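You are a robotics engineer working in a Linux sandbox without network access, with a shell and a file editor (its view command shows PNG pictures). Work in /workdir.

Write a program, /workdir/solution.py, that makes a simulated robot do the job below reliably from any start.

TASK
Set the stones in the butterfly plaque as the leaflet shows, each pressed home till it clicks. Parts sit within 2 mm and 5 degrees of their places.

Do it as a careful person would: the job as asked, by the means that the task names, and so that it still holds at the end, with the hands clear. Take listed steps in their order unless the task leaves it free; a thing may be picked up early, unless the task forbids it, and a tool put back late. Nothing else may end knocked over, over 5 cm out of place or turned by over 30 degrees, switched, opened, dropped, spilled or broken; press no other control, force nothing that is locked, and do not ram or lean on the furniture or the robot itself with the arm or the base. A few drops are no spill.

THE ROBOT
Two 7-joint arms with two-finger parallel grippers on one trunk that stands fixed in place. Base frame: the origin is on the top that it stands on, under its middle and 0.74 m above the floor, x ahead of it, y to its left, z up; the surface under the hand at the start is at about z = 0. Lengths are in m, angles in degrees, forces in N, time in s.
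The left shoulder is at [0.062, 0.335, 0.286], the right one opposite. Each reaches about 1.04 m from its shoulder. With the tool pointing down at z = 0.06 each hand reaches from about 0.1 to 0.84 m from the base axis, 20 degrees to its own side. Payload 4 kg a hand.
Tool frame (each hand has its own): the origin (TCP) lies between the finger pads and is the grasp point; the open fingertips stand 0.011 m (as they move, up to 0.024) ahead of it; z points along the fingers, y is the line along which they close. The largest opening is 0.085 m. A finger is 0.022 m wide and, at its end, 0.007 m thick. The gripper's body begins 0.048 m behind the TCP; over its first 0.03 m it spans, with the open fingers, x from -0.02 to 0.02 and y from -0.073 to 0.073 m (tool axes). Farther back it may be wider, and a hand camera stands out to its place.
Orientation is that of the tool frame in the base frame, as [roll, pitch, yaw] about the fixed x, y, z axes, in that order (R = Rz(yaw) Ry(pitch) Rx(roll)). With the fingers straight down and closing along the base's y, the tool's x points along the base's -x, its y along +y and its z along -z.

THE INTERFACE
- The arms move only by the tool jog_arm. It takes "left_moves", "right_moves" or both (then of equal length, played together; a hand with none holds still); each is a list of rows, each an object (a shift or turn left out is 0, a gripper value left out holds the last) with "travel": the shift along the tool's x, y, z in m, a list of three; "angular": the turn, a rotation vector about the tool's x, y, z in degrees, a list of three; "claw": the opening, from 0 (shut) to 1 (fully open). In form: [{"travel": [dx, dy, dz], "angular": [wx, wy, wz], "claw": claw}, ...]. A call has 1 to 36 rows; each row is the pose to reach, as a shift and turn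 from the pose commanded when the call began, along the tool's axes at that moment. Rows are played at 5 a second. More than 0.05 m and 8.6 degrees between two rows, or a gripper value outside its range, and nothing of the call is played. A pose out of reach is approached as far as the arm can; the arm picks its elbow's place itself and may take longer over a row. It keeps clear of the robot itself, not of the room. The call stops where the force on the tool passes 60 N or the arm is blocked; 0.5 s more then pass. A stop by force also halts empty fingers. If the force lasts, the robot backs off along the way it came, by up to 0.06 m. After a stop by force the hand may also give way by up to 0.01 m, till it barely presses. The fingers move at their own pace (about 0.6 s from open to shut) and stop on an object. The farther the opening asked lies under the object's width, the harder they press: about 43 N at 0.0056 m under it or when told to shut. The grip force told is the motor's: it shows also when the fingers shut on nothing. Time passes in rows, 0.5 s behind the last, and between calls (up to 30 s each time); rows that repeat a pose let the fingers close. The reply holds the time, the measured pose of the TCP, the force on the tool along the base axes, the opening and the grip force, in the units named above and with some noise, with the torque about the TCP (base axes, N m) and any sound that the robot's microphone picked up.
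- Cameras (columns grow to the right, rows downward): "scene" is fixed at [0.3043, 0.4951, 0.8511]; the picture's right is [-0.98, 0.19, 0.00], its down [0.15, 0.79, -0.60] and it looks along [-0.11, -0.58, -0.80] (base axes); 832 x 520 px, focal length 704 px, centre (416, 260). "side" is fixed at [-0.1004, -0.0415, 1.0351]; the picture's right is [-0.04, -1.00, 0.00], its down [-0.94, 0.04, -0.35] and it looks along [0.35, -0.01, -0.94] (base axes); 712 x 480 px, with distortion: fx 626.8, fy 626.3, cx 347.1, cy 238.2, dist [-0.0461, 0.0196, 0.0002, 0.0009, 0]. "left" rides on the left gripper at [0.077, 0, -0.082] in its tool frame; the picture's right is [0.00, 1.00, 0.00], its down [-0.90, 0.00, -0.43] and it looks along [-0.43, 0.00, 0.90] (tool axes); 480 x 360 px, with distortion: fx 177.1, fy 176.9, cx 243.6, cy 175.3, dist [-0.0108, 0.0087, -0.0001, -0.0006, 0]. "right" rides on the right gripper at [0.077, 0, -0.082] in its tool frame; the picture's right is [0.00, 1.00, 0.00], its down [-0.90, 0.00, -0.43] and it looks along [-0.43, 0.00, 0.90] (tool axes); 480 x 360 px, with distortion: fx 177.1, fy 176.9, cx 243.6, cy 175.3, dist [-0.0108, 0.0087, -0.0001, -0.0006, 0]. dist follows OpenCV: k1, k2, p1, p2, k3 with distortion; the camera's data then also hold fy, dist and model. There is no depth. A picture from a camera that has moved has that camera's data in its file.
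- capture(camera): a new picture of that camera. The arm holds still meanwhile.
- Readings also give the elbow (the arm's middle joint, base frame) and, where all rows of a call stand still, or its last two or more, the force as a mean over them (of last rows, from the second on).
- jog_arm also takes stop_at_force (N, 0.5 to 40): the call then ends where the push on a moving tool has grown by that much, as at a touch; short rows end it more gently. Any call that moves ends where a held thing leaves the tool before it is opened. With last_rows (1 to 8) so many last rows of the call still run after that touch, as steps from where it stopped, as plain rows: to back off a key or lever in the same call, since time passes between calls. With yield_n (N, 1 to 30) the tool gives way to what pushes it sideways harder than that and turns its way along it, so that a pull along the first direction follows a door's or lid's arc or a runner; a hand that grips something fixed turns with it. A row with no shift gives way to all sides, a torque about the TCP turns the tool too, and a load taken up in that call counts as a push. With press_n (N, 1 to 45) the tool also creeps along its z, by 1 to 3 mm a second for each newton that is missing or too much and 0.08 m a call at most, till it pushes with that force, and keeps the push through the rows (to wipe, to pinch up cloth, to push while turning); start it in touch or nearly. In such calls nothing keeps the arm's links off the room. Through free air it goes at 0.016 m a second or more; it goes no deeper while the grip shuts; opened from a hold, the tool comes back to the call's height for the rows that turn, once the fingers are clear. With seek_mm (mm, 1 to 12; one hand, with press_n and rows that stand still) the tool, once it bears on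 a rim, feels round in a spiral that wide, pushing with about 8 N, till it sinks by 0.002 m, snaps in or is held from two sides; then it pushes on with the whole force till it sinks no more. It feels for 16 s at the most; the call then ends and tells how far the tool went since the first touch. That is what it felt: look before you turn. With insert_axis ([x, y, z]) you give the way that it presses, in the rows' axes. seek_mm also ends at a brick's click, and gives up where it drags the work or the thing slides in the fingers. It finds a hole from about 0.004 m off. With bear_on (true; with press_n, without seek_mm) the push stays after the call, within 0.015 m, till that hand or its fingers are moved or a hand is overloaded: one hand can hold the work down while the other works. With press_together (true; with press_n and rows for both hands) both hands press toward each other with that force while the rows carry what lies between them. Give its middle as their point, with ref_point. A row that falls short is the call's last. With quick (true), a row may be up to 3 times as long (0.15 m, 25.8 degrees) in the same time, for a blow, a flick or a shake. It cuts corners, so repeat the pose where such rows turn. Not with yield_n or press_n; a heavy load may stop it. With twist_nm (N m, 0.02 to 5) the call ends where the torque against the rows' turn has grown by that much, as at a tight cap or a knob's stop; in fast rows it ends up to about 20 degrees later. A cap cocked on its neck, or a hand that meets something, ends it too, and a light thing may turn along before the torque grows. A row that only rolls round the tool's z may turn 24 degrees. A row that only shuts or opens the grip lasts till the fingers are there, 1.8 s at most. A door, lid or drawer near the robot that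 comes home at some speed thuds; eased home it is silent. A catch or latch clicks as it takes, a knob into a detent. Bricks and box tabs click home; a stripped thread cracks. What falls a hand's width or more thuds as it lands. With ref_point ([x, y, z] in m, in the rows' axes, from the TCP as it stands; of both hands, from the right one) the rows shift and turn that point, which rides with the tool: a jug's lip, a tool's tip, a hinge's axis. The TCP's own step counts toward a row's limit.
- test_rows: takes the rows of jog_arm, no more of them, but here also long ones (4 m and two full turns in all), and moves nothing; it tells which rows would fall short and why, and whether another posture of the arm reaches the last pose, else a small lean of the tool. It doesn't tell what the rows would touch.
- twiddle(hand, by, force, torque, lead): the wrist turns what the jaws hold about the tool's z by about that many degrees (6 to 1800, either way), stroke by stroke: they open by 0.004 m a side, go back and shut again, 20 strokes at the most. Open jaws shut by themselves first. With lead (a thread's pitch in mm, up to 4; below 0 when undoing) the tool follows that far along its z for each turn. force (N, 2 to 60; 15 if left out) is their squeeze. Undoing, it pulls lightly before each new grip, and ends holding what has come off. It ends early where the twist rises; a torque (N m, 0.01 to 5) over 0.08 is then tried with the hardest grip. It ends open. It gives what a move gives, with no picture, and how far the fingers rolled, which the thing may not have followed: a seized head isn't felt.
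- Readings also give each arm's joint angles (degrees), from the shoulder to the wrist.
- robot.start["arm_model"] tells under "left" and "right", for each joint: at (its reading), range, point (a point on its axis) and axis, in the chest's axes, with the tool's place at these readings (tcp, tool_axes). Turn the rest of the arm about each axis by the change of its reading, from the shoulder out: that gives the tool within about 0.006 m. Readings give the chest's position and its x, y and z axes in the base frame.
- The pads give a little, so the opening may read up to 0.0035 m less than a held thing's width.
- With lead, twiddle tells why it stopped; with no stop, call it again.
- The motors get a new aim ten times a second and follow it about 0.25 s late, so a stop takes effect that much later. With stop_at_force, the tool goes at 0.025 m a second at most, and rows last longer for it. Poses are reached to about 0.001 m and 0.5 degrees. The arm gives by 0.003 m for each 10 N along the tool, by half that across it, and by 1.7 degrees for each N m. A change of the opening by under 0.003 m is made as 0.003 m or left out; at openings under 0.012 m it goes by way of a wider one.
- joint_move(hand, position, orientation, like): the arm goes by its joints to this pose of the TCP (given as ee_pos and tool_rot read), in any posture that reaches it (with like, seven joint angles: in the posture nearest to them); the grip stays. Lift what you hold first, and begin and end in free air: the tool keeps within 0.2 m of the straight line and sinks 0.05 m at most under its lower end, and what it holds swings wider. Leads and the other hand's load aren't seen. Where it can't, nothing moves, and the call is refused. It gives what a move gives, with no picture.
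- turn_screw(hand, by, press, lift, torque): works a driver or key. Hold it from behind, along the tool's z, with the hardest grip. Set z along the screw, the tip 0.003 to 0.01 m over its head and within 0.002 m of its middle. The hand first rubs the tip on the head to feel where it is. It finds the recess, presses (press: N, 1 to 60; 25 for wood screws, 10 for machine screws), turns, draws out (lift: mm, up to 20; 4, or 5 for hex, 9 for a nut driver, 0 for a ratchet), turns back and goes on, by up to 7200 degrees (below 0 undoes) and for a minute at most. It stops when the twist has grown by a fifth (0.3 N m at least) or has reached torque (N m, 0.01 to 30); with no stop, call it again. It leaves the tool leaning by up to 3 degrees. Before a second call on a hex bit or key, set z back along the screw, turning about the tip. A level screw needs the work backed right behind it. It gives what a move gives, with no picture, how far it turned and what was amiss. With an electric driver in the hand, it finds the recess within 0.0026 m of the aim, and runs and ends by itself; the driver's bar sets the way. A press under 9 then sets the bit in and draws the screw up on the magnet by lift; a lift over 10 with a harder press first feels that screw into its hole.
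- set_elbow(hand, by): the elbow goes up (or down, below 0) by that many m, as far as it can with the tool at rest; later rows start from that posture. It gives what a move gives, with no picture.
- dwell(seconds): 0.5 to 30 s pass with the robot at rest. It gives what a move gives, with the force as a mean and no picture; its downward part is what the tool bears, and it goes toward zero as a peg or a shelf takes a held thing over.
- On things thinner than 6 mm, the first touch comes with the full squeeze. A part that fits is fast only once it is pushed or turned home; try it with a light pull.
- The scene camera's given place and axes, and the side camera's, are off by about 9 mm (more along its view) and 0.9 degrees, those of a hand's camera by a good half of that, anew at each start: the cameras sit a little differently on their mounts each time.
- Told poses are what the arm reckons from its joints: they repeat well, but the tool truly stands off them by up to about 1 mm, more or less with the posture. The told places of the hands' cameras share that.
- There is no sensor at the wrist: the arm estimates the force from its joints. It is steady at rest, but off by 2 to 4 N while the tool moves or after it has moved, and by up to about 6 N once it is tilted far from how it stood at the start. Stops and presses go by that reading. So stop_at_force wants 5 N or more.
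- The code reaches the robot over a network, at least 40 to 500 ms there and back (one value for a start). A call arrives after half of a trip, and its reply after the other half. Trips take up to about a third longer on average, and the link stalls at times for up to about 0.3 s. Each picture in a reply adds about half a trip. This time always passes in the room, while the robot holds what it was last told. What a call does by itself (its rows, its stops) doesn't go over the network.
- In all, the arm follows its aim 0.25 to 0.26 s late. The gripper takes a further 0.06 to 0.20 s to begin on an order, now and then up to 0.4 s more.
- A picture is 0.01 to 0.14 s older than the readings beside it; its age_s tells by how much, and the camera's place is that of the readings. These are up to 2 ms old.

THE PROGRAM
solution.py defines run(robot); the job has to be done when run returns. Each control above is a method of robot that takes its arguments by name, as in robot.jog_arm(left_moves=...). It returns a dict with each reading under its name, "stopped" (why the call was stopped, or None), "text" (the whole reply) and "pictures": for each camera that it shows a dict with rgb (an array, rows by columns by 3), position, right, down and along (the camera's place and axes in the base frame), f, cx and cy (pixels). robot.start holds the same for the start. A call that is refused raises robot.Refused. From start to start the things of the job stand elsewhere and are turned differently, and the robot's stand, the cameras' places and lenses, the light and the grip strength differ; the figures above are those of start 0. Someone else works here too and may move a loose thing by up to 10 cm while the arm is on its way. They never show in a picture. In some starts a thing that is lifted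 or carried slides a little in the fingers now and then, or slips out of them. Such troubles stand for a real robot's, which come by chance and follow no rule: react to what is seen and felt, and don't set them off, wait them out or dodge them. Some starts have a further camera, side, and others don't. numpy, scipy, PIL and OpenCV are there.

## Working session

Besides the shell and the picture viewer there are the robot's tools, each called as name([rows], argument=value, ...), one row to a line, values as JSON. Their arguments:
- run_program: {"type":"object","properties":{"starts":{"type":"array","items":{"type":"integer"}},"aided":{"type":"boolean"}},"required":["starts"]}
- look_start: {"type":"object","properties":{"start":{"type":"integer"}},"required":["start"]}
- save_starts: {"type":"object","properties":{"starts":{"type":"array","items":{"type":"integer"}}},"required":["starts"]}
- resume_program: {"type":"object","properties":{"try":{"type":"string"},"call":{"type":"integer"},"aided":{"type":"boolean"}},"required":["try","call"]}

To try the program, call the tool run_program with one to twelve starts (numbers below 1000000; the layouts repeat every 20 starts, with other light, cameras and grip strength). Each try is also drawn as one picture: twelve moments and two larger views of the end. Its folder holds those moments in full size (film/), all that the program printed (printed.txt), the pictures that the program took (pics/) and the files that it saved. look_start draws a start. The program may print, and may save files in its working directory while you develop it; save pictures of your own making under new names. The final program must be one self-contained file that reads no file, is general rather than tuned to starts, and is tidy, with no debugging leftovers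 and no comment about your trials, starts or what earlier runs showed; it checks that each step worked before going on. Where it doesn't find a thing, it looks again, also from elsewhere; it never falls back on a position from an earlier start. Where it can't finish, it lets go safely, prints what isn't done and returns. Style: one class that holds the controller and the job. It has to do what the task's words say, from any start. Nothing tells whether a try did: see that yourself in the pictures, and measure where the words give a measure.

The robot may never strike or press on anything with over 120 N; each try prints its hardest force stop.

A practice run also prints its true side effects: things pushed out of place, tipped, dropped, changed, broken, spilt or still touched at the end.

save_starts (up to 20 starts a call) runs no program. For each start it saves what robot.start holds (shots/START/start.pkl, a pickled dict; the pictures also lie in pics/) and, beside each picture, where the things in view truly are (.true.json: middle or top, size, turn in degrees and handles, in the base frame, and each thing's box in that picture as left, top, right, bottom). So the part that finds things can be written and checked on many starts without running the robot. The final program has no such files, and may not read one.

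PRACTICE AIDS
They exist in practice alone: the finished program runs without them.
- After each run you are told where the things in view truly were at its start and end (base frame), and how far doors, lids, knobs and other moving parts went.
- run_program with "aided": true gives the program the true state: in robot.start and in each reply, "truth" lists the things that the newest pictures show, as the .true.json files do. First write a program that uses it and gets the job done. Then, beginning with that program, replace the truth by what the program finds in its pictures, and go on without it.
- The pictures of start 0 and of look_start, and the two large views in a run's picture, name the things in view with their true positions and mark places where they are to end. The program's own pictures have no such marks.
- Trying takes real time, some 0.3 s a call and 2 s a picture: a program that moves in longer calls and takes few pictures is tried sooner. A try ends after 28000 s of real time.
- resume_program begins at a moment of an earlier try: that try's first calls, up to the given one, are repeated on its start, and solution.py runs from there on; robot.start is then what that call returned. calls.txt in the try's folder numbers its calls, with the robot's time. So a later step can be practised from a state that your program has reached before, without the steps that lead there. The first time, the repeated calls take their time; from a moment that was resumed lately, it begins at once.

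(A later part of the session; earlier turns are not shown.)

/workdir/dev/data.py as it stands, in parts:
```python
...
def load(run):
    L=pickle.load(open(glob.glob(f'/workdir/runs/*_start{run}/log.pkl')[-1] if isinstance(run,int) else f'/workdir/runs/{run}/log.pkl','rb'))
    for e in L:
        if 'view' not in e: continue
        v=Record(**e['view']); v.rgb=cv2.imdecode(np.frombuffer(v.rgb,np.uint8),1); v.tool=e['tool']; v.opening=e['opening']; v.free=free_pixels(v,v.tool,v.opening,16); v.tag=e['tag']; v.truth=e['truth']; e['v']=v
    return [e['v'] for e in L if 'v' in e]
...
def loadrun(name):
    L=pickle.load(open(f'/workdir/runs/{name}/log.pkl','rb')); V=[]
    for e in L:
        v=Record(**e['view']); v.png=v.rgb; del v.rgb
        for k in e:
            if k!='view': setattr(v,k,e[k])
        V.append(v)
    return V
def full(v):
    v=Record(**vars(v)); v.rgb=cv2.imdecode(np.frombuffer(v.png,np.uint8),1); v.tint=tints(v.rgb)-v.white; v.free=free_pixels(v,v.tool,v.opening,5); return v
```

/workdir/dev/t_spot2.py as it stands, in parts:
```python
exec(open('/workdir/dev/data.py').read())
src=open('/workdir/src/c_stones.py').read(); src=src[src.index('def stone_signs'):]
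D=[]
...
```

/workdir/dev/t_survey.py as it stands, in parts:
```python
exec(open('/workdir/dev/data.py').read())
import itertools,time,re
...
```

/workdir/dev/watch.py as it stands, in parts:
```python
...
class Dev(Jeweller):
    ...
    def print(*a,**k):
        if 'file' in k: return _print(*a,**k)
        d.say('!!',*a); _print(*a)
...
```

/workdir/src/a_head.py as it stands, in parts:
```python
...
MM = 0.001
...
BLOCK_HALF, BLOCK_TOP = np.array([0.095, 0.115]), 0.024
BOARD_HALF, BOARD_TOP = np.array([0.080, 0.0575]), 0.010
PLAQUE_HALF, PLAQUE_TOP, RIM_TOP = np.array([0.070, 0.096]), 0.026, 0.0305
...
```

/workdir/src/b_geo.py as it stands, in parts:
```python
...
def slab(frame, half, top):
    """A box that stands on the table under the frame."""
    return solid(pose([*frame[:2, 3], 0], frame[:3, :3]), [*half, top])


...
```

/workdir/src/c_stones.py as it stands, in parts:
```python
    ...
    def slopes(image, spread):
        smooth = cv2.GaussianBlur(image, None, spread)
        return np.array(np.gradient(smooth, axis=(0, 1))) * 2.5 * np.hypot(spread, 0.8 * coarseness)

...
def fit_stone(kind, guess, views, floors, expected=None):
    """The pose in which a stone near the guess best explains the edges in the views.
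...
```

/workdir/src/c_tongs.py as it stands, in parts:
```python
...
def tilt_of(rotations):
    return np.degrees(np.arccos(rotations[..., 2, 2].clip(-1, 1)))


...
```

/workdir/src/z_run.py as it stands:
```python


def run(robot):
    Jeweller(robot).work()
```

View /tmp/m.png

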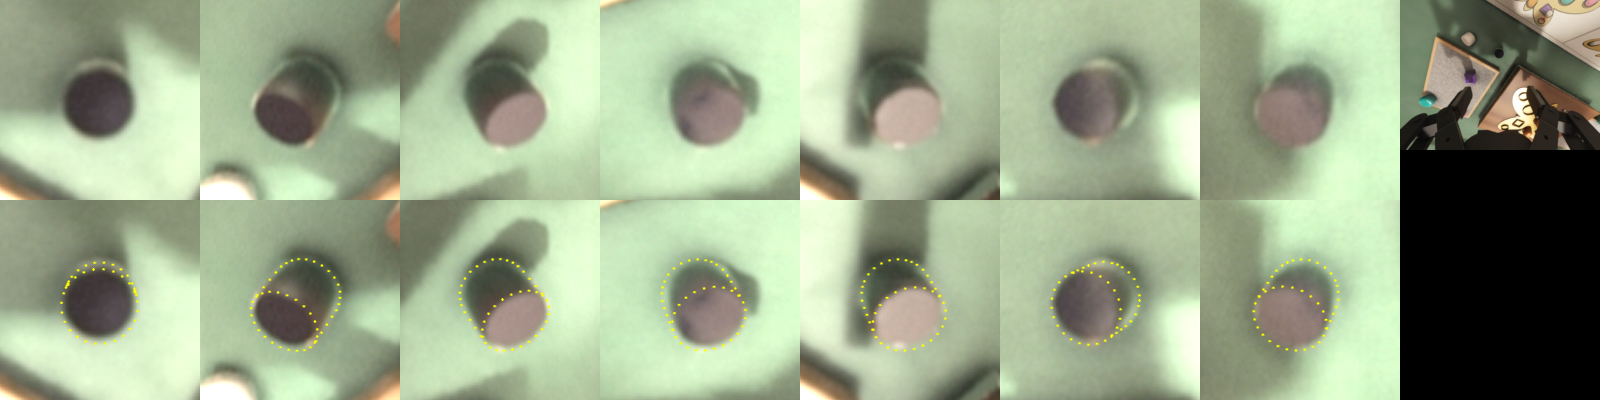

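```bash
cd /workdir && cat > dev/mk_grey.py <<'EOF'
exec(open('/workdir/dev/data.py').read())
import re
G=[]
for run in sorted(glob.glob('/workdir/runs/0[1-9][0-9]_start*/log.pkl')):
    name=run.split('/')[-2]; V=loadrun(name)
    for l in open(run[:-3]+'txt'):
        m=re.search(r'measure (\w+) pics (\d+)-(\d+) \w+ \[(.*?)\] tilt.* score.*TRUE (\w+) err \[(.*?)\] tilt (\d+)',l)
        if m and m[1] in('black','white') and m[1][:3]==m[5] and np.abs(np.array(m[6].split(),float)).max()<5:
            g=V[int(m[2]):int(m[3])+1]
            for v in g: v.truth=None
            G.append((name,m[1],np.array(m[4].split(),float)*MM,int(m[7]),g))
pickle.dump(G,open('/workdir/dev/grey.pkl','wb')); print(len(G))
EOF
cat > dev/t_grey.py <<'EOF'
exec(open('/workdir/dev/data.py').read())
import sys
src=open('/workdir/src/c_stones.py').read(); G=pickle.load(open('/workdir/dev/grey.pkl','rb'))
VAR=eval(open('/tmp/var.txt').read())
for key in sys.argv[1:]:
    s=src
    for a,b in VAR[key]: assert a in s,a; s=s.replace(a,b)
    exec(s); R={}
    for name,kind,c,tilt,g in G:
        if kind=='white' and len(g)==3 and len(R.get('white',[]))>14: continue
        vs=[full(v) for v in g]; P=g[-1].plaque; fl=[slab(b,BOARD_HALF,BOARD_TOP) for b in g[-1].boards]+[slab(P,BLOCK_HALF,.025),slab(P,PLAQUE_HALF,RIM_TOP)]
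        f=fit_stone(kind,c,vs,fl); R.setdefault(kind,[]).append((f.lead*(1 if abs(tilt_of(f.pose)-tilt)<20 else -1),f.score,tilt))
    for k,r in R.items():
        r=np.array(sorted(r)); print(key,k,'lead mean %.2f'%r[:,0].mean(),'low',' '.join('%.2f(%d)'%(a,t) for a,_,t in r[:6]),'| score min %.2f mean %.2f'%(r[:,1].min(),r[:,1].mean()),flush=True)
EOF
cat > /tmp/var.txt <<'EOF'
dict(base=[],t35=[('0.06 ** 2','0.035 ** 2')],t2=[('0.06 ** 2','0.02 ** 2')],
 chroma=[('down, aside = slopes(tint, 0.7','down, aside = slopes(tint * np.float32([2, 2, 1]), 0.7')],
 wide=[('2.2 * coarseness, -2.2 * coarseness','3.2 * coarseness, -3.2 * coarseness')],
 inner=[('0.7 * (lines - 0.3)','1.2 * (lines - 0.3)')])
EOF
export OMP_NUM_THREADS=1 OPENBLAS_NUM_THREADS=1; python3 dev/mk_grey.py; (python3 dev/t_grey.py base t35 t2 > /tmp/p1.txt & python3 dev/t_grey.py chroma wide inner > /tmp/p2.txt; wait); cat /tmp/p1.txt /tmp/p2.txt
```

```text
65
base black lead mean 0.11 low -0.03(180) 0.03(180) 0.03(180) 0.03(90) 0.04(90) 0.05(90) | score min 0.17 mean 0.33
base white lead mean 0.14 low 0.09(0) 0.09(0) 0.09(0) 0.10(0) 0.10(0) 0.11(0) | score min 0.20 mean 0.50
t35 black lead mean 0.11 low -0.02(180) 0.02(180) 0.03(90) 0.03(180) 0.05(90) 0.06(90) | score min 0.18 mean 0.35
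t35 white lead mean 0.13 low 0.08(0) 0.09(0) 0.09(0) 0.09(0) 0.09(0) 0.10(0) | score min 0.22 mean 0.52
t2 black lead mean 0.11 low -0.02(180) 0.02(180) 0.03(90) 0.03(180) 0.04(90) 0.06(90) | score min 0.18 mean 0.36
t2 white lead mean 0.13 low 0.08(0) 0.08(0) 0.08(0) 0.08(0) 0.09(0) 0.09(0) | score min 0.23 mean 0.53
chroma black lead mean 0.11 low -0.02(180) 0.03(180) 0.03(180) 0.04(90) 0.05(90) 0.05(90) | score min 0.16 mean 0.34
chroma white lead mean 0.14 low 0.08(0) 0.09(0) 0.09(0) 0.09(0) 0.10(0) 0.10(0) | score min 0.23 mean 0.52
wide black lead mean 0.11 low -0.03(180) 0.01(180) 0.03(90) 0.04(180) 0.04(90) 0.05(90) | score min 0.15 mean 0.32
wide white lead mean 0.14 low 0.08(0) 0.09(0) 0.09(0) 0.09(0) 0.10(0) 0.10(0) | score min 0.20 mean 0.50
inner black lead mean 0.12 low -0.04(180) 0.02(180) 0.03(90) 0.04(180) 0.06(90) 0.06(90) | score min 0.17 mean 0.33
inner white lead mean 0.15 low 0.06(0) 0.09(0) 0.09(0) 0.09(0) 0.10(0) 0.11(0) | score min 0.20 mean 0.50
```

```bash
cd /workdir && ls src dev && wc -l src/*.py && cat build.sh
```

```text
dev:
base.py
cal20.pkl
cal21.pkl
cal22.pkl
cal23.pkl
cal24.pkl
cal25.pkl
cal26.pkl
cal27.pkl
cal28.pkl
cal29.pkl
cam.py
chroma.py
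collect.py
data.py
e1.py
e2.py
e3.py
e4.py
e5.py
e6.py
e7.py
ed.py
fake.py
fit2.py
fit3.py
fitplaque.py
fitposes.pkl
grey.pkl
mk_grey.py
mk_oval.py
mk_st.py
mont.py
ovals.pkl
plan.sh
plq.pkl
show.py
stats.py
stones.pkl
t_block.py
t_cal.py
t_fit.py
t_grey.py
t_oval.py
t_oval2.py
t_plan.py
t_prof.py
t_prof2.py
t_show.py
t_spot.py
t_spot2.py
t_survey.py
t_tune.py
watch.py

src:
a_head.py
b_geo.py
c_see.py
c_stones.py
c_tongs.py
d_move.py
e_look.py
f_hold.py
g_job.py
z_run.py
   65 src/a_head.py
  208 src/b_geo.py
  261 src/c_see.py
  291 src/c_stones.py
   85 src/c_tongs.py
  265 src/d_move.py
  188 src/e_look.py
  198 src/f_hold.py
   95 src/g_job.py
    4 src/z_run.py
 1660 total
#!/bin/sh
cd /workdir; cat src/[a-y]_*.py ${1:-src/z_run.py} > solution.py; python3 -m py_compile solution.py
```

```bash
cd /workdir && cat src/a_head.py src/b_geo.py src/d_move.py
```

```text
"""Sets the eleven stones in the butterfly plaque, in the order of the leaflet.

The hand cameras are calibrated on the plaque's outline.  Each stone is measured
from several sides, stood upright if it lies otherwise, and pressed into its
setting till it clicks.  Lengths are in metres, poses are 4 x 4 matrices in the
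base frame, and a stone's z axis points from its flat base to its dome.
"""
from itertools import product
from types import SimpleNamespace as Record

import cv2
import numpy as np
from scipy import ndimage
from scipy.spatial.transform import Rotation

MM = 0.001
X, Y, Z = np.eye(3)
HANDS = {"left": 1, "right": -1}

# The robot.
WIDEST = 0.085
PAD_HALF = 0.011
UPPER_ARM, FOREARM, WRIST_TO_TCP = 0.4208, 0.3143, 0.3095
CAMERA_MOUNT = np.array([0.0769, 0.0, -0.0818])
CAMERA_TILT = 25.46
HAND_BALLS = np.array(
    [[0, y, -0.074, 0.030] for y in (-0.024, 0, 0.024)]
    + [[0.085, 0, -0.097, 0.031], [0.055, 0, -0.105, 0.028], [-0.038, 0, -0.097, 0.028]]
    + [[0.062, y, -0.148, 0.030] for y in (-0.028, 0, 0.028)]
    + [[0, 0, z, 0.052] for z in (-0.122, -0.16, -0.2, -0.24, -0.275)]
    + [[0, 0, -WRIST_TO_TCP, 0.068]])

# The work.  The plaque's x axis points to the butterfly's head.
BLOCK_HALF, BLOCK_TOP = np.array([0.095, 0.115]), 0.024
BOARD_HALF, BOARD_TOP = np.array([0.080, 0.0575]), 0.010
PLAQUE_HALF, PLAQUE_TOP, RIM_TOP = np.array([0.070, 0.096]), 0.026, 0.0305
PLAQUE_AHEAD = 0.00108
PLAQUE_OVALS = [(32.0, 50.2, 51.77, 28.98, 54.85), (32.0, -50.2, 51.77, 28.98, -54.85),
                (-32.41, 38.11, 45.83, 25.07, 137.81), (-32.41, -38.11, 45.83, 25.07, -137.81),
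                (0.0, 0.0, 65.24, 14.75, 0.0)]
LEAFLET_HALF, LEAFLET_LEAN = 0.21, 19
STEPS = [("orange", 9, 0), ("orange", -37, 0), ("black", 49, 0), ("teal", 26, 42), ("teal", 26, -42),
         ("purple", -24, 36), ("purple", -24, -36), ("pink", 50, 76), ("pink", 50, -76),
         ("white", -54, 56), ("white", -54, -56)]
STONE_HEIGHT = 0.016
STONE_HALF = {kind: np.array(half) * MM for kind, half in dict(
    orange=(13, 9), black=(8, 8), teal=(13, 13), purple=(9, 9), pink=(8, 8), white=(8, 8)).items()}
SYMMETRY = dict(orange=180, purple=90)
DOMED = 11.5, [(0.93, 13.3), (0.72, 14.8), (0.4, 15.7)]
FACETED = 11.5, [(0.775, 13.75), (0.55, 16.0)]

# The handling.  A stone that is let go at a tilt costs by how much is then still to do with it.
FREE_FOOT, APPROACH, PEEK = 0.0055, 0.035, 0.05
NUDGES = [(0, 0), (1.8, 0), (-1.8, 0), (0, 1.8), (0, -1.8), (0, 0), (3.4, 0), (-3.4, 0), (1.8, 1.8),
          (-1.8, -1.8), (1.8, -1.8), (-1.8, 1.8)]
HEADINGS, LEANS = np.arange(0, 360, 30), np.arange(-37.5, 61, 7.5)
TILT_COSTS = [(0, 0), (8, 0.1), (15, 0.3), (23, 0.8), (30, 2), (45, 6), (60, 5), (75, 3.4), (83, 3), (90, 3),
              (98, 3.5), (120, 7), (180, 6.5)]

# The pictures.  Tints are logarithms of red and of blue over green, and of the brightness, less the mat's.
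GREY = np.array([0.21, 0.09])
STONE_HUES = dict(teal=(180, 0.28), purple=(62, 0.12), pink=(19, 0.15), orange=(-58, 0.36))
PATCH, GRAIN = 96, MM / 3
CALIBRATION_VIEWS = [(0, 0, [0.17]), (45, 0, [0.10, 0.13]), (-60, 0, [0.10, 0.13]), (-150, 0, [0.10, 0.13]),
                     (-90, -20, [0.12, 0.15]), (-90, 25, [0.09, 0.12])]


# ---------------------------------------------------------------- poses and solids

def length(vectors):
    return np.linalg.norm(vectors, axis=-1)


def unit(vectors):
    return vectors / (length(vectors)[..., None] + 1e-12)


def turn(vectors):
    """Rotation matrices of rotation vectors given in radians."""
    vectors = np.asarray(vectors, float)
    angle = length(vectors)[..., None, None] / np.pi
    cross = np.cross(np.eye(3), vectors[..., None, :])
    return np.eye(3) + np.sinc(angle) * cross + 0.5 * np.sinc(angle / 2) ** 2 * (cross @ cross)


def about(axis, degrees):
    return turn(np.multiply.outer(np.radians(degrees), axis))


def turn_vector(rotations):
    return Rotation.from_matrix(rotations).as_rotvec()


def pose(place=(0, 0, 0), rotation=np.eye(3)):
    result = np.zeros(np.broadcast_shapes(np.shape(place)[:-1], np.shape(rotation)[:-2]) + (4, 4))
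    result[..., :3, :3], result[..., :3, 3], result[..., 3, 3] = rotation, place, 1
    return result


def shifted(poses, shift):
    return pose(poses[..., :3, 3] + shift, poses[..., :3, :3])


def placed(poses, points):
    """Points given in the frames of the poses, in the base frame."""
    return points @ np.swapaxes(poses[..., :3, :3], -1, -2) + poses[..., None, :3, 3]


def between(start, goal, shares):
    """Poses on the straight way from start to goal."""
    swing = turn_vector(start[:3, :3].T @ goal[:3, :3])
    return pose(start[:3, 3] + np.outer(shares, goal[:3, 3] - start[:3, 3]),
                start[:3, :3] @ turn(np.outer(shares, swing)))


def apart(start, goal):
    """The distance and the angle, in degrees, between two poses."""
    return (length(goal[:3, 3] - start[:3, 3]),
            np.degrees(length(turn_vector(start[:3, :3].T @ goal[:3, :3]))))


def downward(heading, lean=0):
    """The tool pointing down, its camera toward the heading and raised by the lean."""
    return about(Z, heading) @ np.diag([1.0, -1.0, -1.0]) @ about(Y, lean)


def solid(frame, half, rounding=0.0):
    """A box whose edges along z are rounded."""
    return Record(inverse=np.linalg.inv(frame), half=np.asarray(half, float), rounding=rounding)


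def slab(frame, half, top):
    """A box that stands on the table under the frame."""
    return solid(pose([*frame[:2, 3], 0], frame[:3, :3]), [*half, top])


def distance_to(body, points):
    """Signed distances from the points to a solid."""
    beyond = np.abs(points @ body.inverse[:3, :3].T + body.inverse[:3, 3]) - body.half
    a, b, c = beyond[..., 0] + body.rounding, beyond[..., 1] + body.rounding, beyond[..., 2]
    side = np.hypot(a.clip(0), b.clip(0)) + np.maximum(a, b).clip(None, 0) - body.rounding
    return np.hypot(side.clip(0), c.clip(0)) + np.maximum(side, c).clip(None, 0)


def stone_solid(stone):
    half = STONE_HALF[stone.kind]
    return solid(stone.pose, [*half, STONE_HEIGHT / 2], 0 if stone.kind == "purple" else half[1])


# ---------------------------------------------------------------- the arms

def arm_model(start, hand):
    model = start["arm_model"][hand]
    chest = pose(start["chest position"], np.array(start["chest axes"]).T)
    tool = pose(model["tcp"], Rotation.from_matrix(np.array(model["tool_axes"]).T).as_matrix())
    return Record(side=HANDS[hand], at=np.radians(model["at"]), limits=np.radians(model["range"]).T,
                  points=placed(chest, np.array(model["point"])), tool=chest @ tool,
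                  axes=unit(np.array(model["axis"]) @ chest[:3, :3].T))


def forward(arm, joints):
    """Tool poses, joint points and joint axes for rows of joint angles."""
    turns = turn((joints - arm.at)[..., None] * arm.axes)
    links = pose(arm.points - (turns @ arm.points[..., None])[..., 0], turns)
    for i in range(1, 7):
        links[:, i] = links[:, i - 1] @ links[:, i]
    points = (links[..., :3, :3] @ arm.points[..., None])[..., 0] + links[..., :3, 3]
    return links[:, 6] @ arm.tool, points, (links[..., :3, :3] @ arm.axes[..., None])[..., 0]


def follow(arm, joints, goals, rounds=3):
    """The least joint motion toward the goals, as the arm makes it, and where it got there."""
    for _ in range(rounds):
        tool, points, axes = forward(arm, joints)
        error = np.c_[goals[:, :3, 3] - tool[:, :3, 3],
                      turn_vector(goals[:, :3, :3] @ np.swapaxes(tool[:, :3, :3], 1, 2))]
        rates = np.concatenate([np.cross(axes, tool[:, None, :3, 3] - points), axes], axis=2)
        gram = np.swapaxes(rates, 1, 2) @ rates + 1e-5 * np.eye(6)
        joints = joints + (rates @ np.linalg.solve(gram, error[..., None]))[..., 0]
    return joints, length(error) < 0.002


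def in_range(arm, joints, margin):
    low, high = arm.limits
    return np.all((joints > low + np.radians(margin)) & (joints < high - np.radians(margin)), axis=-1)


def is_handy(arm, joints):
    """Whether the arm can move every way from there: off its limits and with a bent wrist."""
    return in_range(arm, joints, 6) & (np.abs(joints[..., 5]) > np.radians(18))


def postures(arm, goals, swivels=(0, -40, 40)):
    """Elbow-up joint angles that reach the goals, with the index of the goal for each."""
    index = np.repeat(np.arange(len(goals)), 2 * len(swivels))
    swivel, flip = np.tile(np.array(list(product(np.radians(swivels), (1, -1)))), (len(goals), 1)).T
    goals = goals[index]
    x, y, z = (goals[:, :3, 3] - WRIST_TO_TCP * goals[:, :3, 2] - arm.points[1]).T
    bend = np.arccos(np.clip((x * x + y * y + z * z - UPPER_ARM ** 2 - FOREARM ** 2)
                             / (2 * UPPER_ARM * FOREARM), -1, 1))
    out, aside = FOREARM * np.sin(bend) * [np.cos(swivel), np.sin(swivel)]
    ahead = np.sqrt((x * x + y * y - aside ** 2).clip(0))
    joints = np.zeros((len(goals), 7))
    joints[:, 0] = np.arctan2(aside, ahead) - np.arctan2(arm.side * y, x)
    joints[:, 1] = np.arctan2(ahead, z) - np.arctan2(out, UPPER_ARM + FOREARM * np.cos(bend))
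    joints[:, 2], joints[:, 3] = swivel, bend
    wrist = np.swapaxes(forward(arm, joints)[0][:, :3, :3], 1, 2) @ goals[:, :3, :3]
    joints[:, 4] = arm.side * np.arctan2(-flip * wrist[:, 1, 2], -flip * wrist[:, 0, 2])
    joints[:, 5] = flip * np.arccos(wrist[:, 2, 2].clip(-1, 1))
    joints[:, 6] = arm.side * np.arctan2(-flip * wrist[:, 2, 1], flip * wrist[:, 2, 0])
    keep = in_range(arm, joints, 6) & (np.abs(joints[:, [0, 4]]).max(axis=1) < np.radians(140))
    if not keep.any():
        return joints[keep], index[keep]
    joints, reached = follow(arm, joints[keep], goals[keep])
    reached &= is_handy(arm, joints)
    return joints[reached], index[keep][reached]


def slide(arm, joints, goal):
    """The joint angles along a straight jog to the goal, or None if the arm can't follow it."""
    start = forward(arm, joints[None])[0][0]
    distance, angle = apart(start, goal)
    path = [joints]
    for step in between(start, goal, np.linspace(0, 1, 2 + int(max(distance / 0.015, angle / 4))))[1:]:
        after, reached = follow(arm, path[-1][None], step[None])
        smooth = np.abs(after - path[-1]).max() < 0.2 and abs(after[0, 5]) > np.radians(12)
        if not (reached[0] and smooth and in_range(arm, after[0], 3)):
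            return None
        path.append(after[0])


def joint_path(first, last):
    return np.linspace(first, last, 2 + int(np.abs(last - first).max() / 0.03))


def roomy(room, margin):
    """Where a path keeps the margin or, having begun with less, doesn't lose what it has."""
    return room >= np.minimum(margin, np.maximum.accumulate(room) - 0.002)


def tip_reach(opening):
    """How far the fingertips stand ahead of the TCP."""
    return np.sqrt(0.0575 ** 2 - (opening / 2 - 0.0057) ** 2) - 0.033


def hand_balls(opening):
    """Balls (x, y, z, radius) that cover the hand, in the tool frame."""
    pad = [(x, y, -z, 0) for x, y, z in product(np.linspace(-11, 11, 5), (0, 7.5), (0, 8, 16))]
    links = [(x, 7, -27, 8) for x in (-6, 6)] + [(x, 12, -42, 12) for x in (-5, 5)] + [(0, 15, -59, 21)]
    finger = np.array(pad + links) * MM + [0, opening / 2, tip_reach(opening), 0]
    finger = np.vstack([finger, [0, 0.040 + opening / 4, -0.066, 0.020]])
    return np.vstack([finger, finger * [1, -1, 1, 1], HAND_BALLS])


def hand_room(tools, opening, bodies, loaded=False):
    """The hand's least distance from the bodies, for each tool pose."""
    balls = np.vstack([hand_balls(opening)] + [[0, 0, 0.022, 0.018]] * loaded)
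    centres, room = placed(tools, balls[:, :3]), np.full(len(tools), 0.05)
    for body in bodies:
        distance = distance_to(body, tools[:, :3, 3])
        for part, reach in ((balls[:, 3] < 0.015, 0.085), (balls[:, 3] >= 0.015, 0.42)):
            near = distance < reach
            room[near] = np.minimum(room[near], (distance_to(body, centres[near][:, part]) - balls[part, 3]).min(axis=1))
    return room


def link_balls(points):
    """Balls that cover the upper arm and the forearm, for rows of joint points."""
    shoulder, elbow, wrist = points[:, 1, None], points[:, 3, None], points[:, 5, None]
    share = np.linspace(0, 1, 6)[:, None]
    return (np.concatenate([elbow + 0.45 * share[::-1] * (shoulder - elbow),
                            elbow + 0.85 * share * (wrist - elbow)], axis=1), np.full(12, 0.068))


class Jeweller:
    """The controller of the two arms, and the job."""

    def __init__(self, robot):
        self.robot, self.reply = robot, robot.start
        self.arms = {hand: arm_model(robot.start, hand) for hand in HANDS}
        self.drift = {hand: np.zeros(3) for hand in HANDS}
        self.mount = {hand: np.zeros(6) for hand in HANDS}
        self.white = {hand: np.zeros(3, np.float32) for hand in HANDS}
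        self.ordered = {hand: self.told(hand) for hand in HANDS}
        self.hand = "left"
        self.plaque = self.block = self.leaflet = self.held = None
        self.boards, self.loose, self.phantoms = [], [], []
        self.done = self.mishaps = 0
        self.random = np.random.default_rng(0)

    # ------------------------------------------------------------ readings

    def told(self, hand):
        rotation = Rotation.from_euler("xyz", self.reply[hand + "_tool_rot"], degrees=True)
        return pose(self.reply[hand + "_ee_pos"], rotation.as_matrix())

    def tool(self):
        """The working hand's pose, in step with the place that its camera tells."""
        return shifted(self.told(self.hand), self.drift[self.hand])

    def joints(self, hand=None):
        return np.radians(self.reply[(hand or self.hand) + "_joint angles"])

    def opening(self):
        return self.reply[self.hand + "_opening"]

    def force(self):
        return np.array(self.reply[self.hand + "_ft_force"])

    # ------------------------------------------------------------ what is in the way

    def furniture(self):
        """The robot's stand, the table with what stands on it, and the bounds of the work space."""
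        bodies = [solid(pose([0, 0, -1]), [3, 3, 1]), slab(pose([-0.025, 0, 0]), [0.105, 0.05], 0.14),
                  solid(pose([-0.014, 0, 0.13], about(Y, -14.5)), [0.03, 0.03, 1], 0.03)]
        for arm in self.arms.values():
            x, y = arm.points[0, :2]
            bodies += [solid(pose([x, y, z]), [radius, radius, half], radius)
                       for z, half, radius in ((0, 0.08, 0.057), (0, 0.3, 0.05), (0.286, 0.07, 0.075))]
        if self.block is None:
            return bodies + [slab(pose([1.45, 0, 0]), [1, 3], 0.29), slab(pose(), [3, 3], 0.12)]
        x, y = self.block[:2, 3]
        bodies += [slab(self.block, BLOCK_HALF, PLAQUE_TOP),
                   slab(pose([x + 1.34, 0, 0]), [1, 3], 3), slab(pose([-1.02, 0, 0]), [1, 3], 0.3)]
        for side in (1, -1):
            bodies += [slab(pose([0, y + side * 1.69, 0]), [3, 1], 3),
                       slab(pose([x + 1, y + side * 1.37, 0]), [1, 1], 0.08)]
        bodies += [slab(board, BOARD_HALF, BOARD_TOP) for board in self.boards]
        foot = pose([x + 0.12, y, 0]) if self.leaflet is None else self.leaflet
        return bodies + [solid(foot @ pose(rotation=about(Y, LEAFLET_LEAN)) @ pose([0.997, 0, 0]),
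                               [1, 1 if self.leaflet is None else LEAFLET_HALF + 0.012, 0.31])]

    def seat(self, step):
        """The stone of that step as it is to sit in the plaque."""
        kind, x, y = STEPS[step]
        return Record(kind=kind, pose=self.plaque @ pose([x * MM, y * MM, PLAQUE_TOP + STONE_HEIGHT / 2]))

    def stones(self, but=None):
        stones = self.loose + [self.seat(step) for step in range(self.done)]
        return [stone_solid(stone) for stone in stones if stone is not but and stone is not self.held]

    def obstacles(self, but=None):
        empty = [self.seat(step) for step in range(self.done, len(STEPS)) if self.block is not None]
        rims = [slab(seat.pose, STONE_HALF[seat.kind] + 0.002, RIM_TOP) for seat in empty]
        return self.furniture() + self.stones(but) + rims

    def floors(self):
        """What a stone may lie on or lean against, besides the table."""
        return [slab(board, BOARD_HALF, BOARD_TOP) for board in self.boards] + [
            slab(self.block, BLOCK_HALF, (BLOCK_TOP + PLAQUE_TOP) / 2), slab(self.plaque, PLAQUE_HALF, RIM_TOP)]

    def arm_balls(self, hand, joints):
        tools, points, _ = forward(self.arms[hand], joints)
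        centres, radii = link_balls(points)
        balls = np.vstack([HAND_BALLS, [0, 0, -0.02, 0.06]])
        return np.concatenate([centres, placed(tools, balls[:, :3])], axis=1), np.r_[radii, balls[:, 3]]

    def arm_room(self, hand, joints, other=None):
        """The arm's least distance from the furniture, from itself and from the other arm."""
        centres, radii = self.arm_balls(hand, joints)
        room = np.min([(distance_to(body, centres[:, :12]) - radii[:12]).min(axis=1)
                       for body in self.furniture()], axis=0)
        own = length(centres[:, 12:, None] - centres[:, None, :4]) - radii[12:, None] - radii[:4]
        idle = "left" if hand == "right" else "right"
        if other is None:
            other = self.joints(idle) if hand == self.hand else self.parking(idle)[1]
        there, sizes = self.arm_balls(idle, other[None])
        across = length(centres[:, :, None] - there[0]) - radii[:, None] - sizes
        return np.min([room, own.min(axis=(1, 2)) + 0.01, across.min(axis=(1, 2))], axis=0)

    def room_at(self, path):
        """The room round the working hand and its arm, for each posture."""
        tools = forward(self.arms[self.hand], path)[0]
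        return np.minimum(hand_room(tools, self.opening(), self.obstacles(), bool(self.held)),
                          self.arm_room(self.hand, path) + 0.018)

    def is_clear(self, path, margin):
        """Whether the path keeps the margin, except where it leaves or enters a tight place."""
        if path is None:
            return False
        room = self.room_at(path)
        return np.all(roomy(room, margin) | roomy(room[::-1], margin)[::-1])

    def reachable(self, hand, goals, start=None):
        """For each goal the handiest clear posture, and its cost, which is infinite if there is none."""
        start = self.joints(hand) if start is None else start
        best, cost = np.zeros((len(goals), 7)), np.full(len(goals), np.inf)
        joints, index = postures(self.arms[hand], goals) if len(goals) else ([], [])
        if len(joints):
            low, high = self.arms[hand].limits
            cramped = (0.35 - np.minimum(joints - low, high - joints)).clip(0).sum(axis=1)
            room = self.arm_room(hand, joints)
            costs = (0.3 * np.abs(joints - start).max(axis=1) + 0.5 * np.abs(joints[:, 2])
                     + 3 * cramped + 20 * (0.03 - room).clip(0) + (joints[:, 5] < 0) + (hand != self.hand))
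            for i in np.argsort(-costs):
                if room[i] > 0.012:
                    best[index[i]], cost[index[i]] = joints[i], costs[i]
        return best, cost

    # ------------------------------------------------------------ moving

    def send(self, poses, opening=None, **options):
        """Plays the poses as rows and tells whether they ran to their end."""
        hand = self.hand
        poses = shifted(poses, -self.drift[hand])
        steps = np.linalg.inv(self.ordered[hand]) @ poses
        rows = [dict(travel=step[:3, 3].tolist(), angular=np.degrees(turn_vector(step[:3, :3])).tolist())
                for step in steps]
        if opening is not None:
            rows[0]["claw"] = float(np.clip(opening / WIDEST, 0, 1))
        self.reply = self.robot.jog_arm(**{hand + "_moves": rows}, **options)
        self.ordered[hand] = self.told(hand) if self.reply["stopped"] else poses[-1]
        return not self.reply["stopped"]

    def aim(self):
        return shifted(self.ordered[self.hand], self.drift[self.hand])

    def jog(self, goal, opening=None, stride=0.045, **options):
        """Goes straight to the goal, easing in at the end; False if the call was stopped."""
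        distance, angle = apart(self.aim(), goal)
        count = max(1, int(np.ceil(max(distance / stride, angle / 8))))
        shares = np.r_[np.arange(1, count), count - 0.25, count, count] / count
        return self.send(between(self.aim(), goal, shares), opening, **options)

    def move(self, goal, opening=None):
        """Jogs through free air and makes sure that the hand arrived."""
        went = self.jog(goal, opening)
        distance, angle = apart(self.tool(), goal)
        if not went or distance > 0.005 or angle > 3:
            self.ordered[self.hand] = self.told(self.hand)
            raise RuntimeError("the %s hand did not arrive" % self.hand)

    def set_opening(self, opening):
        self.send(self.aim()[None], opening)

    def swing(self, posture):
        """Goes to the posture by the joints, in pieces over which the tool hardly bows."""
        pieces = 1 + int(np.abs(posture - self.joints())[:6].max() / np.radians(70))
        for joints in np.linspace(self.joints(), posture, pieces + 1)[1:]:
            goal = forward(self.arms[self.hand], joints[None])[0][0]
            angles = Rotation.from_matrix(goal[:3, :3]).as_euler("xyz", degrees=True)
            try:
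                self.reply = self.robot.joint_move(hand=self.hand, position=goal[:3, 3].tolist(),
                                                   orientation=angles.tolist(), like=np.degrees(joints).tolist())
            except self.robot.Refused:
                raise RuntimeError("the %s arm found no way" % self.hand) from None
            self.ordered[self.hand] = self.told(self.hand)
            if self.reply["stopped"]:
                raise RuntimeError("the %s arm was stopped on its way" % self.hand)

    def ways_out(self, joints):
        """Clear straight jogs from a posture into freer air, as their shifts and last postures."""
        arm = self.arms[self.hand]
        tool = forward(arm, joints[None])[0][0]
        inward = unit(np.array([0.3, 0, tool[2, 3] + 0.1]) - tool[:3, 3])
        shifts = [0.04 * Z, 0.07 * inward, 0.1 * Z, 0.15 * inward, 0.2 * Z]
        paths = [slide(arm, joints, shifted(tool, shift)) for shift in shifts]
        return [(np.zeros(3), joints)] + [(shift, path[-1]) for shift, path in zip(shifts, paths)
                                          if path is not None and roomy(self.room_at(path), 0.008).all()]

    def detour(self, outs, backs):
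        """Grows clear joint paths from both ends toward postures high over the table, till two meet."""
        hubs, _ = postures(self.arms[self.hand], pose(
            self.random.uniform([0.18, -0.35, 0.15], [0.42, 0.35, 0.5], (400, 3)),
            downward(*self.random.uniform([0, -60], [360, 60], (400, 2)).T)))
        hubs = hubs[np.argsort(length(hubs - outs[0][1]) + length(hubs - backs[0][1]))]
        hubs = hubs[self.room_at(hubs) > 0.035]
        trees = [[[shift, joints] for shift, joints in ends] for ends in (outs, backs)]
        for hub in hubs[:300:3]:
            met = []
            for tree in trees:
                for branch in sorted(tree, key=lambda branch: length(branch[-1] - hub))[:3]:
                    path = joint_path(branch[-1], hub)
                    free = roomy(self.room_at(path), 0.018).cumprod().sum()
                    if free == len(path):
                        met.append(branch + [hub])
                        tree.append(met[-1])
                        break
                    if free > 12:
                        tree.append(branch + [path[free - 6]])
            if len(met) == 2:
                return met[0][0], met[0][2:] + met[1][-2:0:-1], met[1][0]
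        raise RuntimeError("no clear way for the %s hand" % self.hand)

    def travel(self, goal, posture):
        """Takes the hand from free air to the goal, in about the given posture, clear of everything."""
        arm, here, start = self.arms[self.hand], self.tool(), self.joints()

        def can_jog(first, *tools):
            for tool in tools:
                path = slide(arm, first, tool)
                if not self.is_clear(path, 0.008):
                    return False
                first = path[-1]
            return np.abs(first - posture).max() < 0.3 and is_handy(arm, first)

        if can_jog(start, goal):
            return self.move(goal)
        outs, backs = self.ways_out(start), self.ways_out(posture)
        for (out, first), (back, last) in sorted(product(outs, backs),
                                                 key=lambda pair: length(pair[0][0]) + length(pair[1][0])):
            stops = [] if can_jog(first, shifted(goal, back), goal) else [last]
            if not stops or self.is_clear(joint_path(first, last), 0.018):
                break
        else:
            out, stops, back = self.detour(outs, backs)
        if out.any():
            self.move(shifted(here, out))
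        for joints in stops:
            self.swing(joints)
        if back.any() and not stops:
            self.move(shifted(goal, back))
        self.move(goal)

    def parking(self, hand):
        joints = np.radians([-18, -22, 0, 95, 0, 65, 0])
        return forward(self.arms[hand], joints[None])[0][0], joints

    def park(self):
        if np.abs(self.joints() - self.parking(self.hand)[1]).max() > 0.15:
            self.travel(*self.parking(self.hand))

    def use(self, hand):
        """Makes that hand the working one, after the other has made room."""
        if hand != self.hand:
            self.park()
            self.hand = hand

    def make_room(self):
        """Draws both hands up and back from where they start, and parks them."""
        for hand in HANDS:
            self.hand = hand
            place = self.tool()[:3, 3]
            self.move(pose([min(place[0], 0.38), place[1], 0.40], self.tool()[:3, :3]), WIDEST)
        for hand in sorted(HANDS, key=lambda hand: -HANDS[hand] * self.told(hand)[1, 3]):
            self.hand = hand
            self.park()
```

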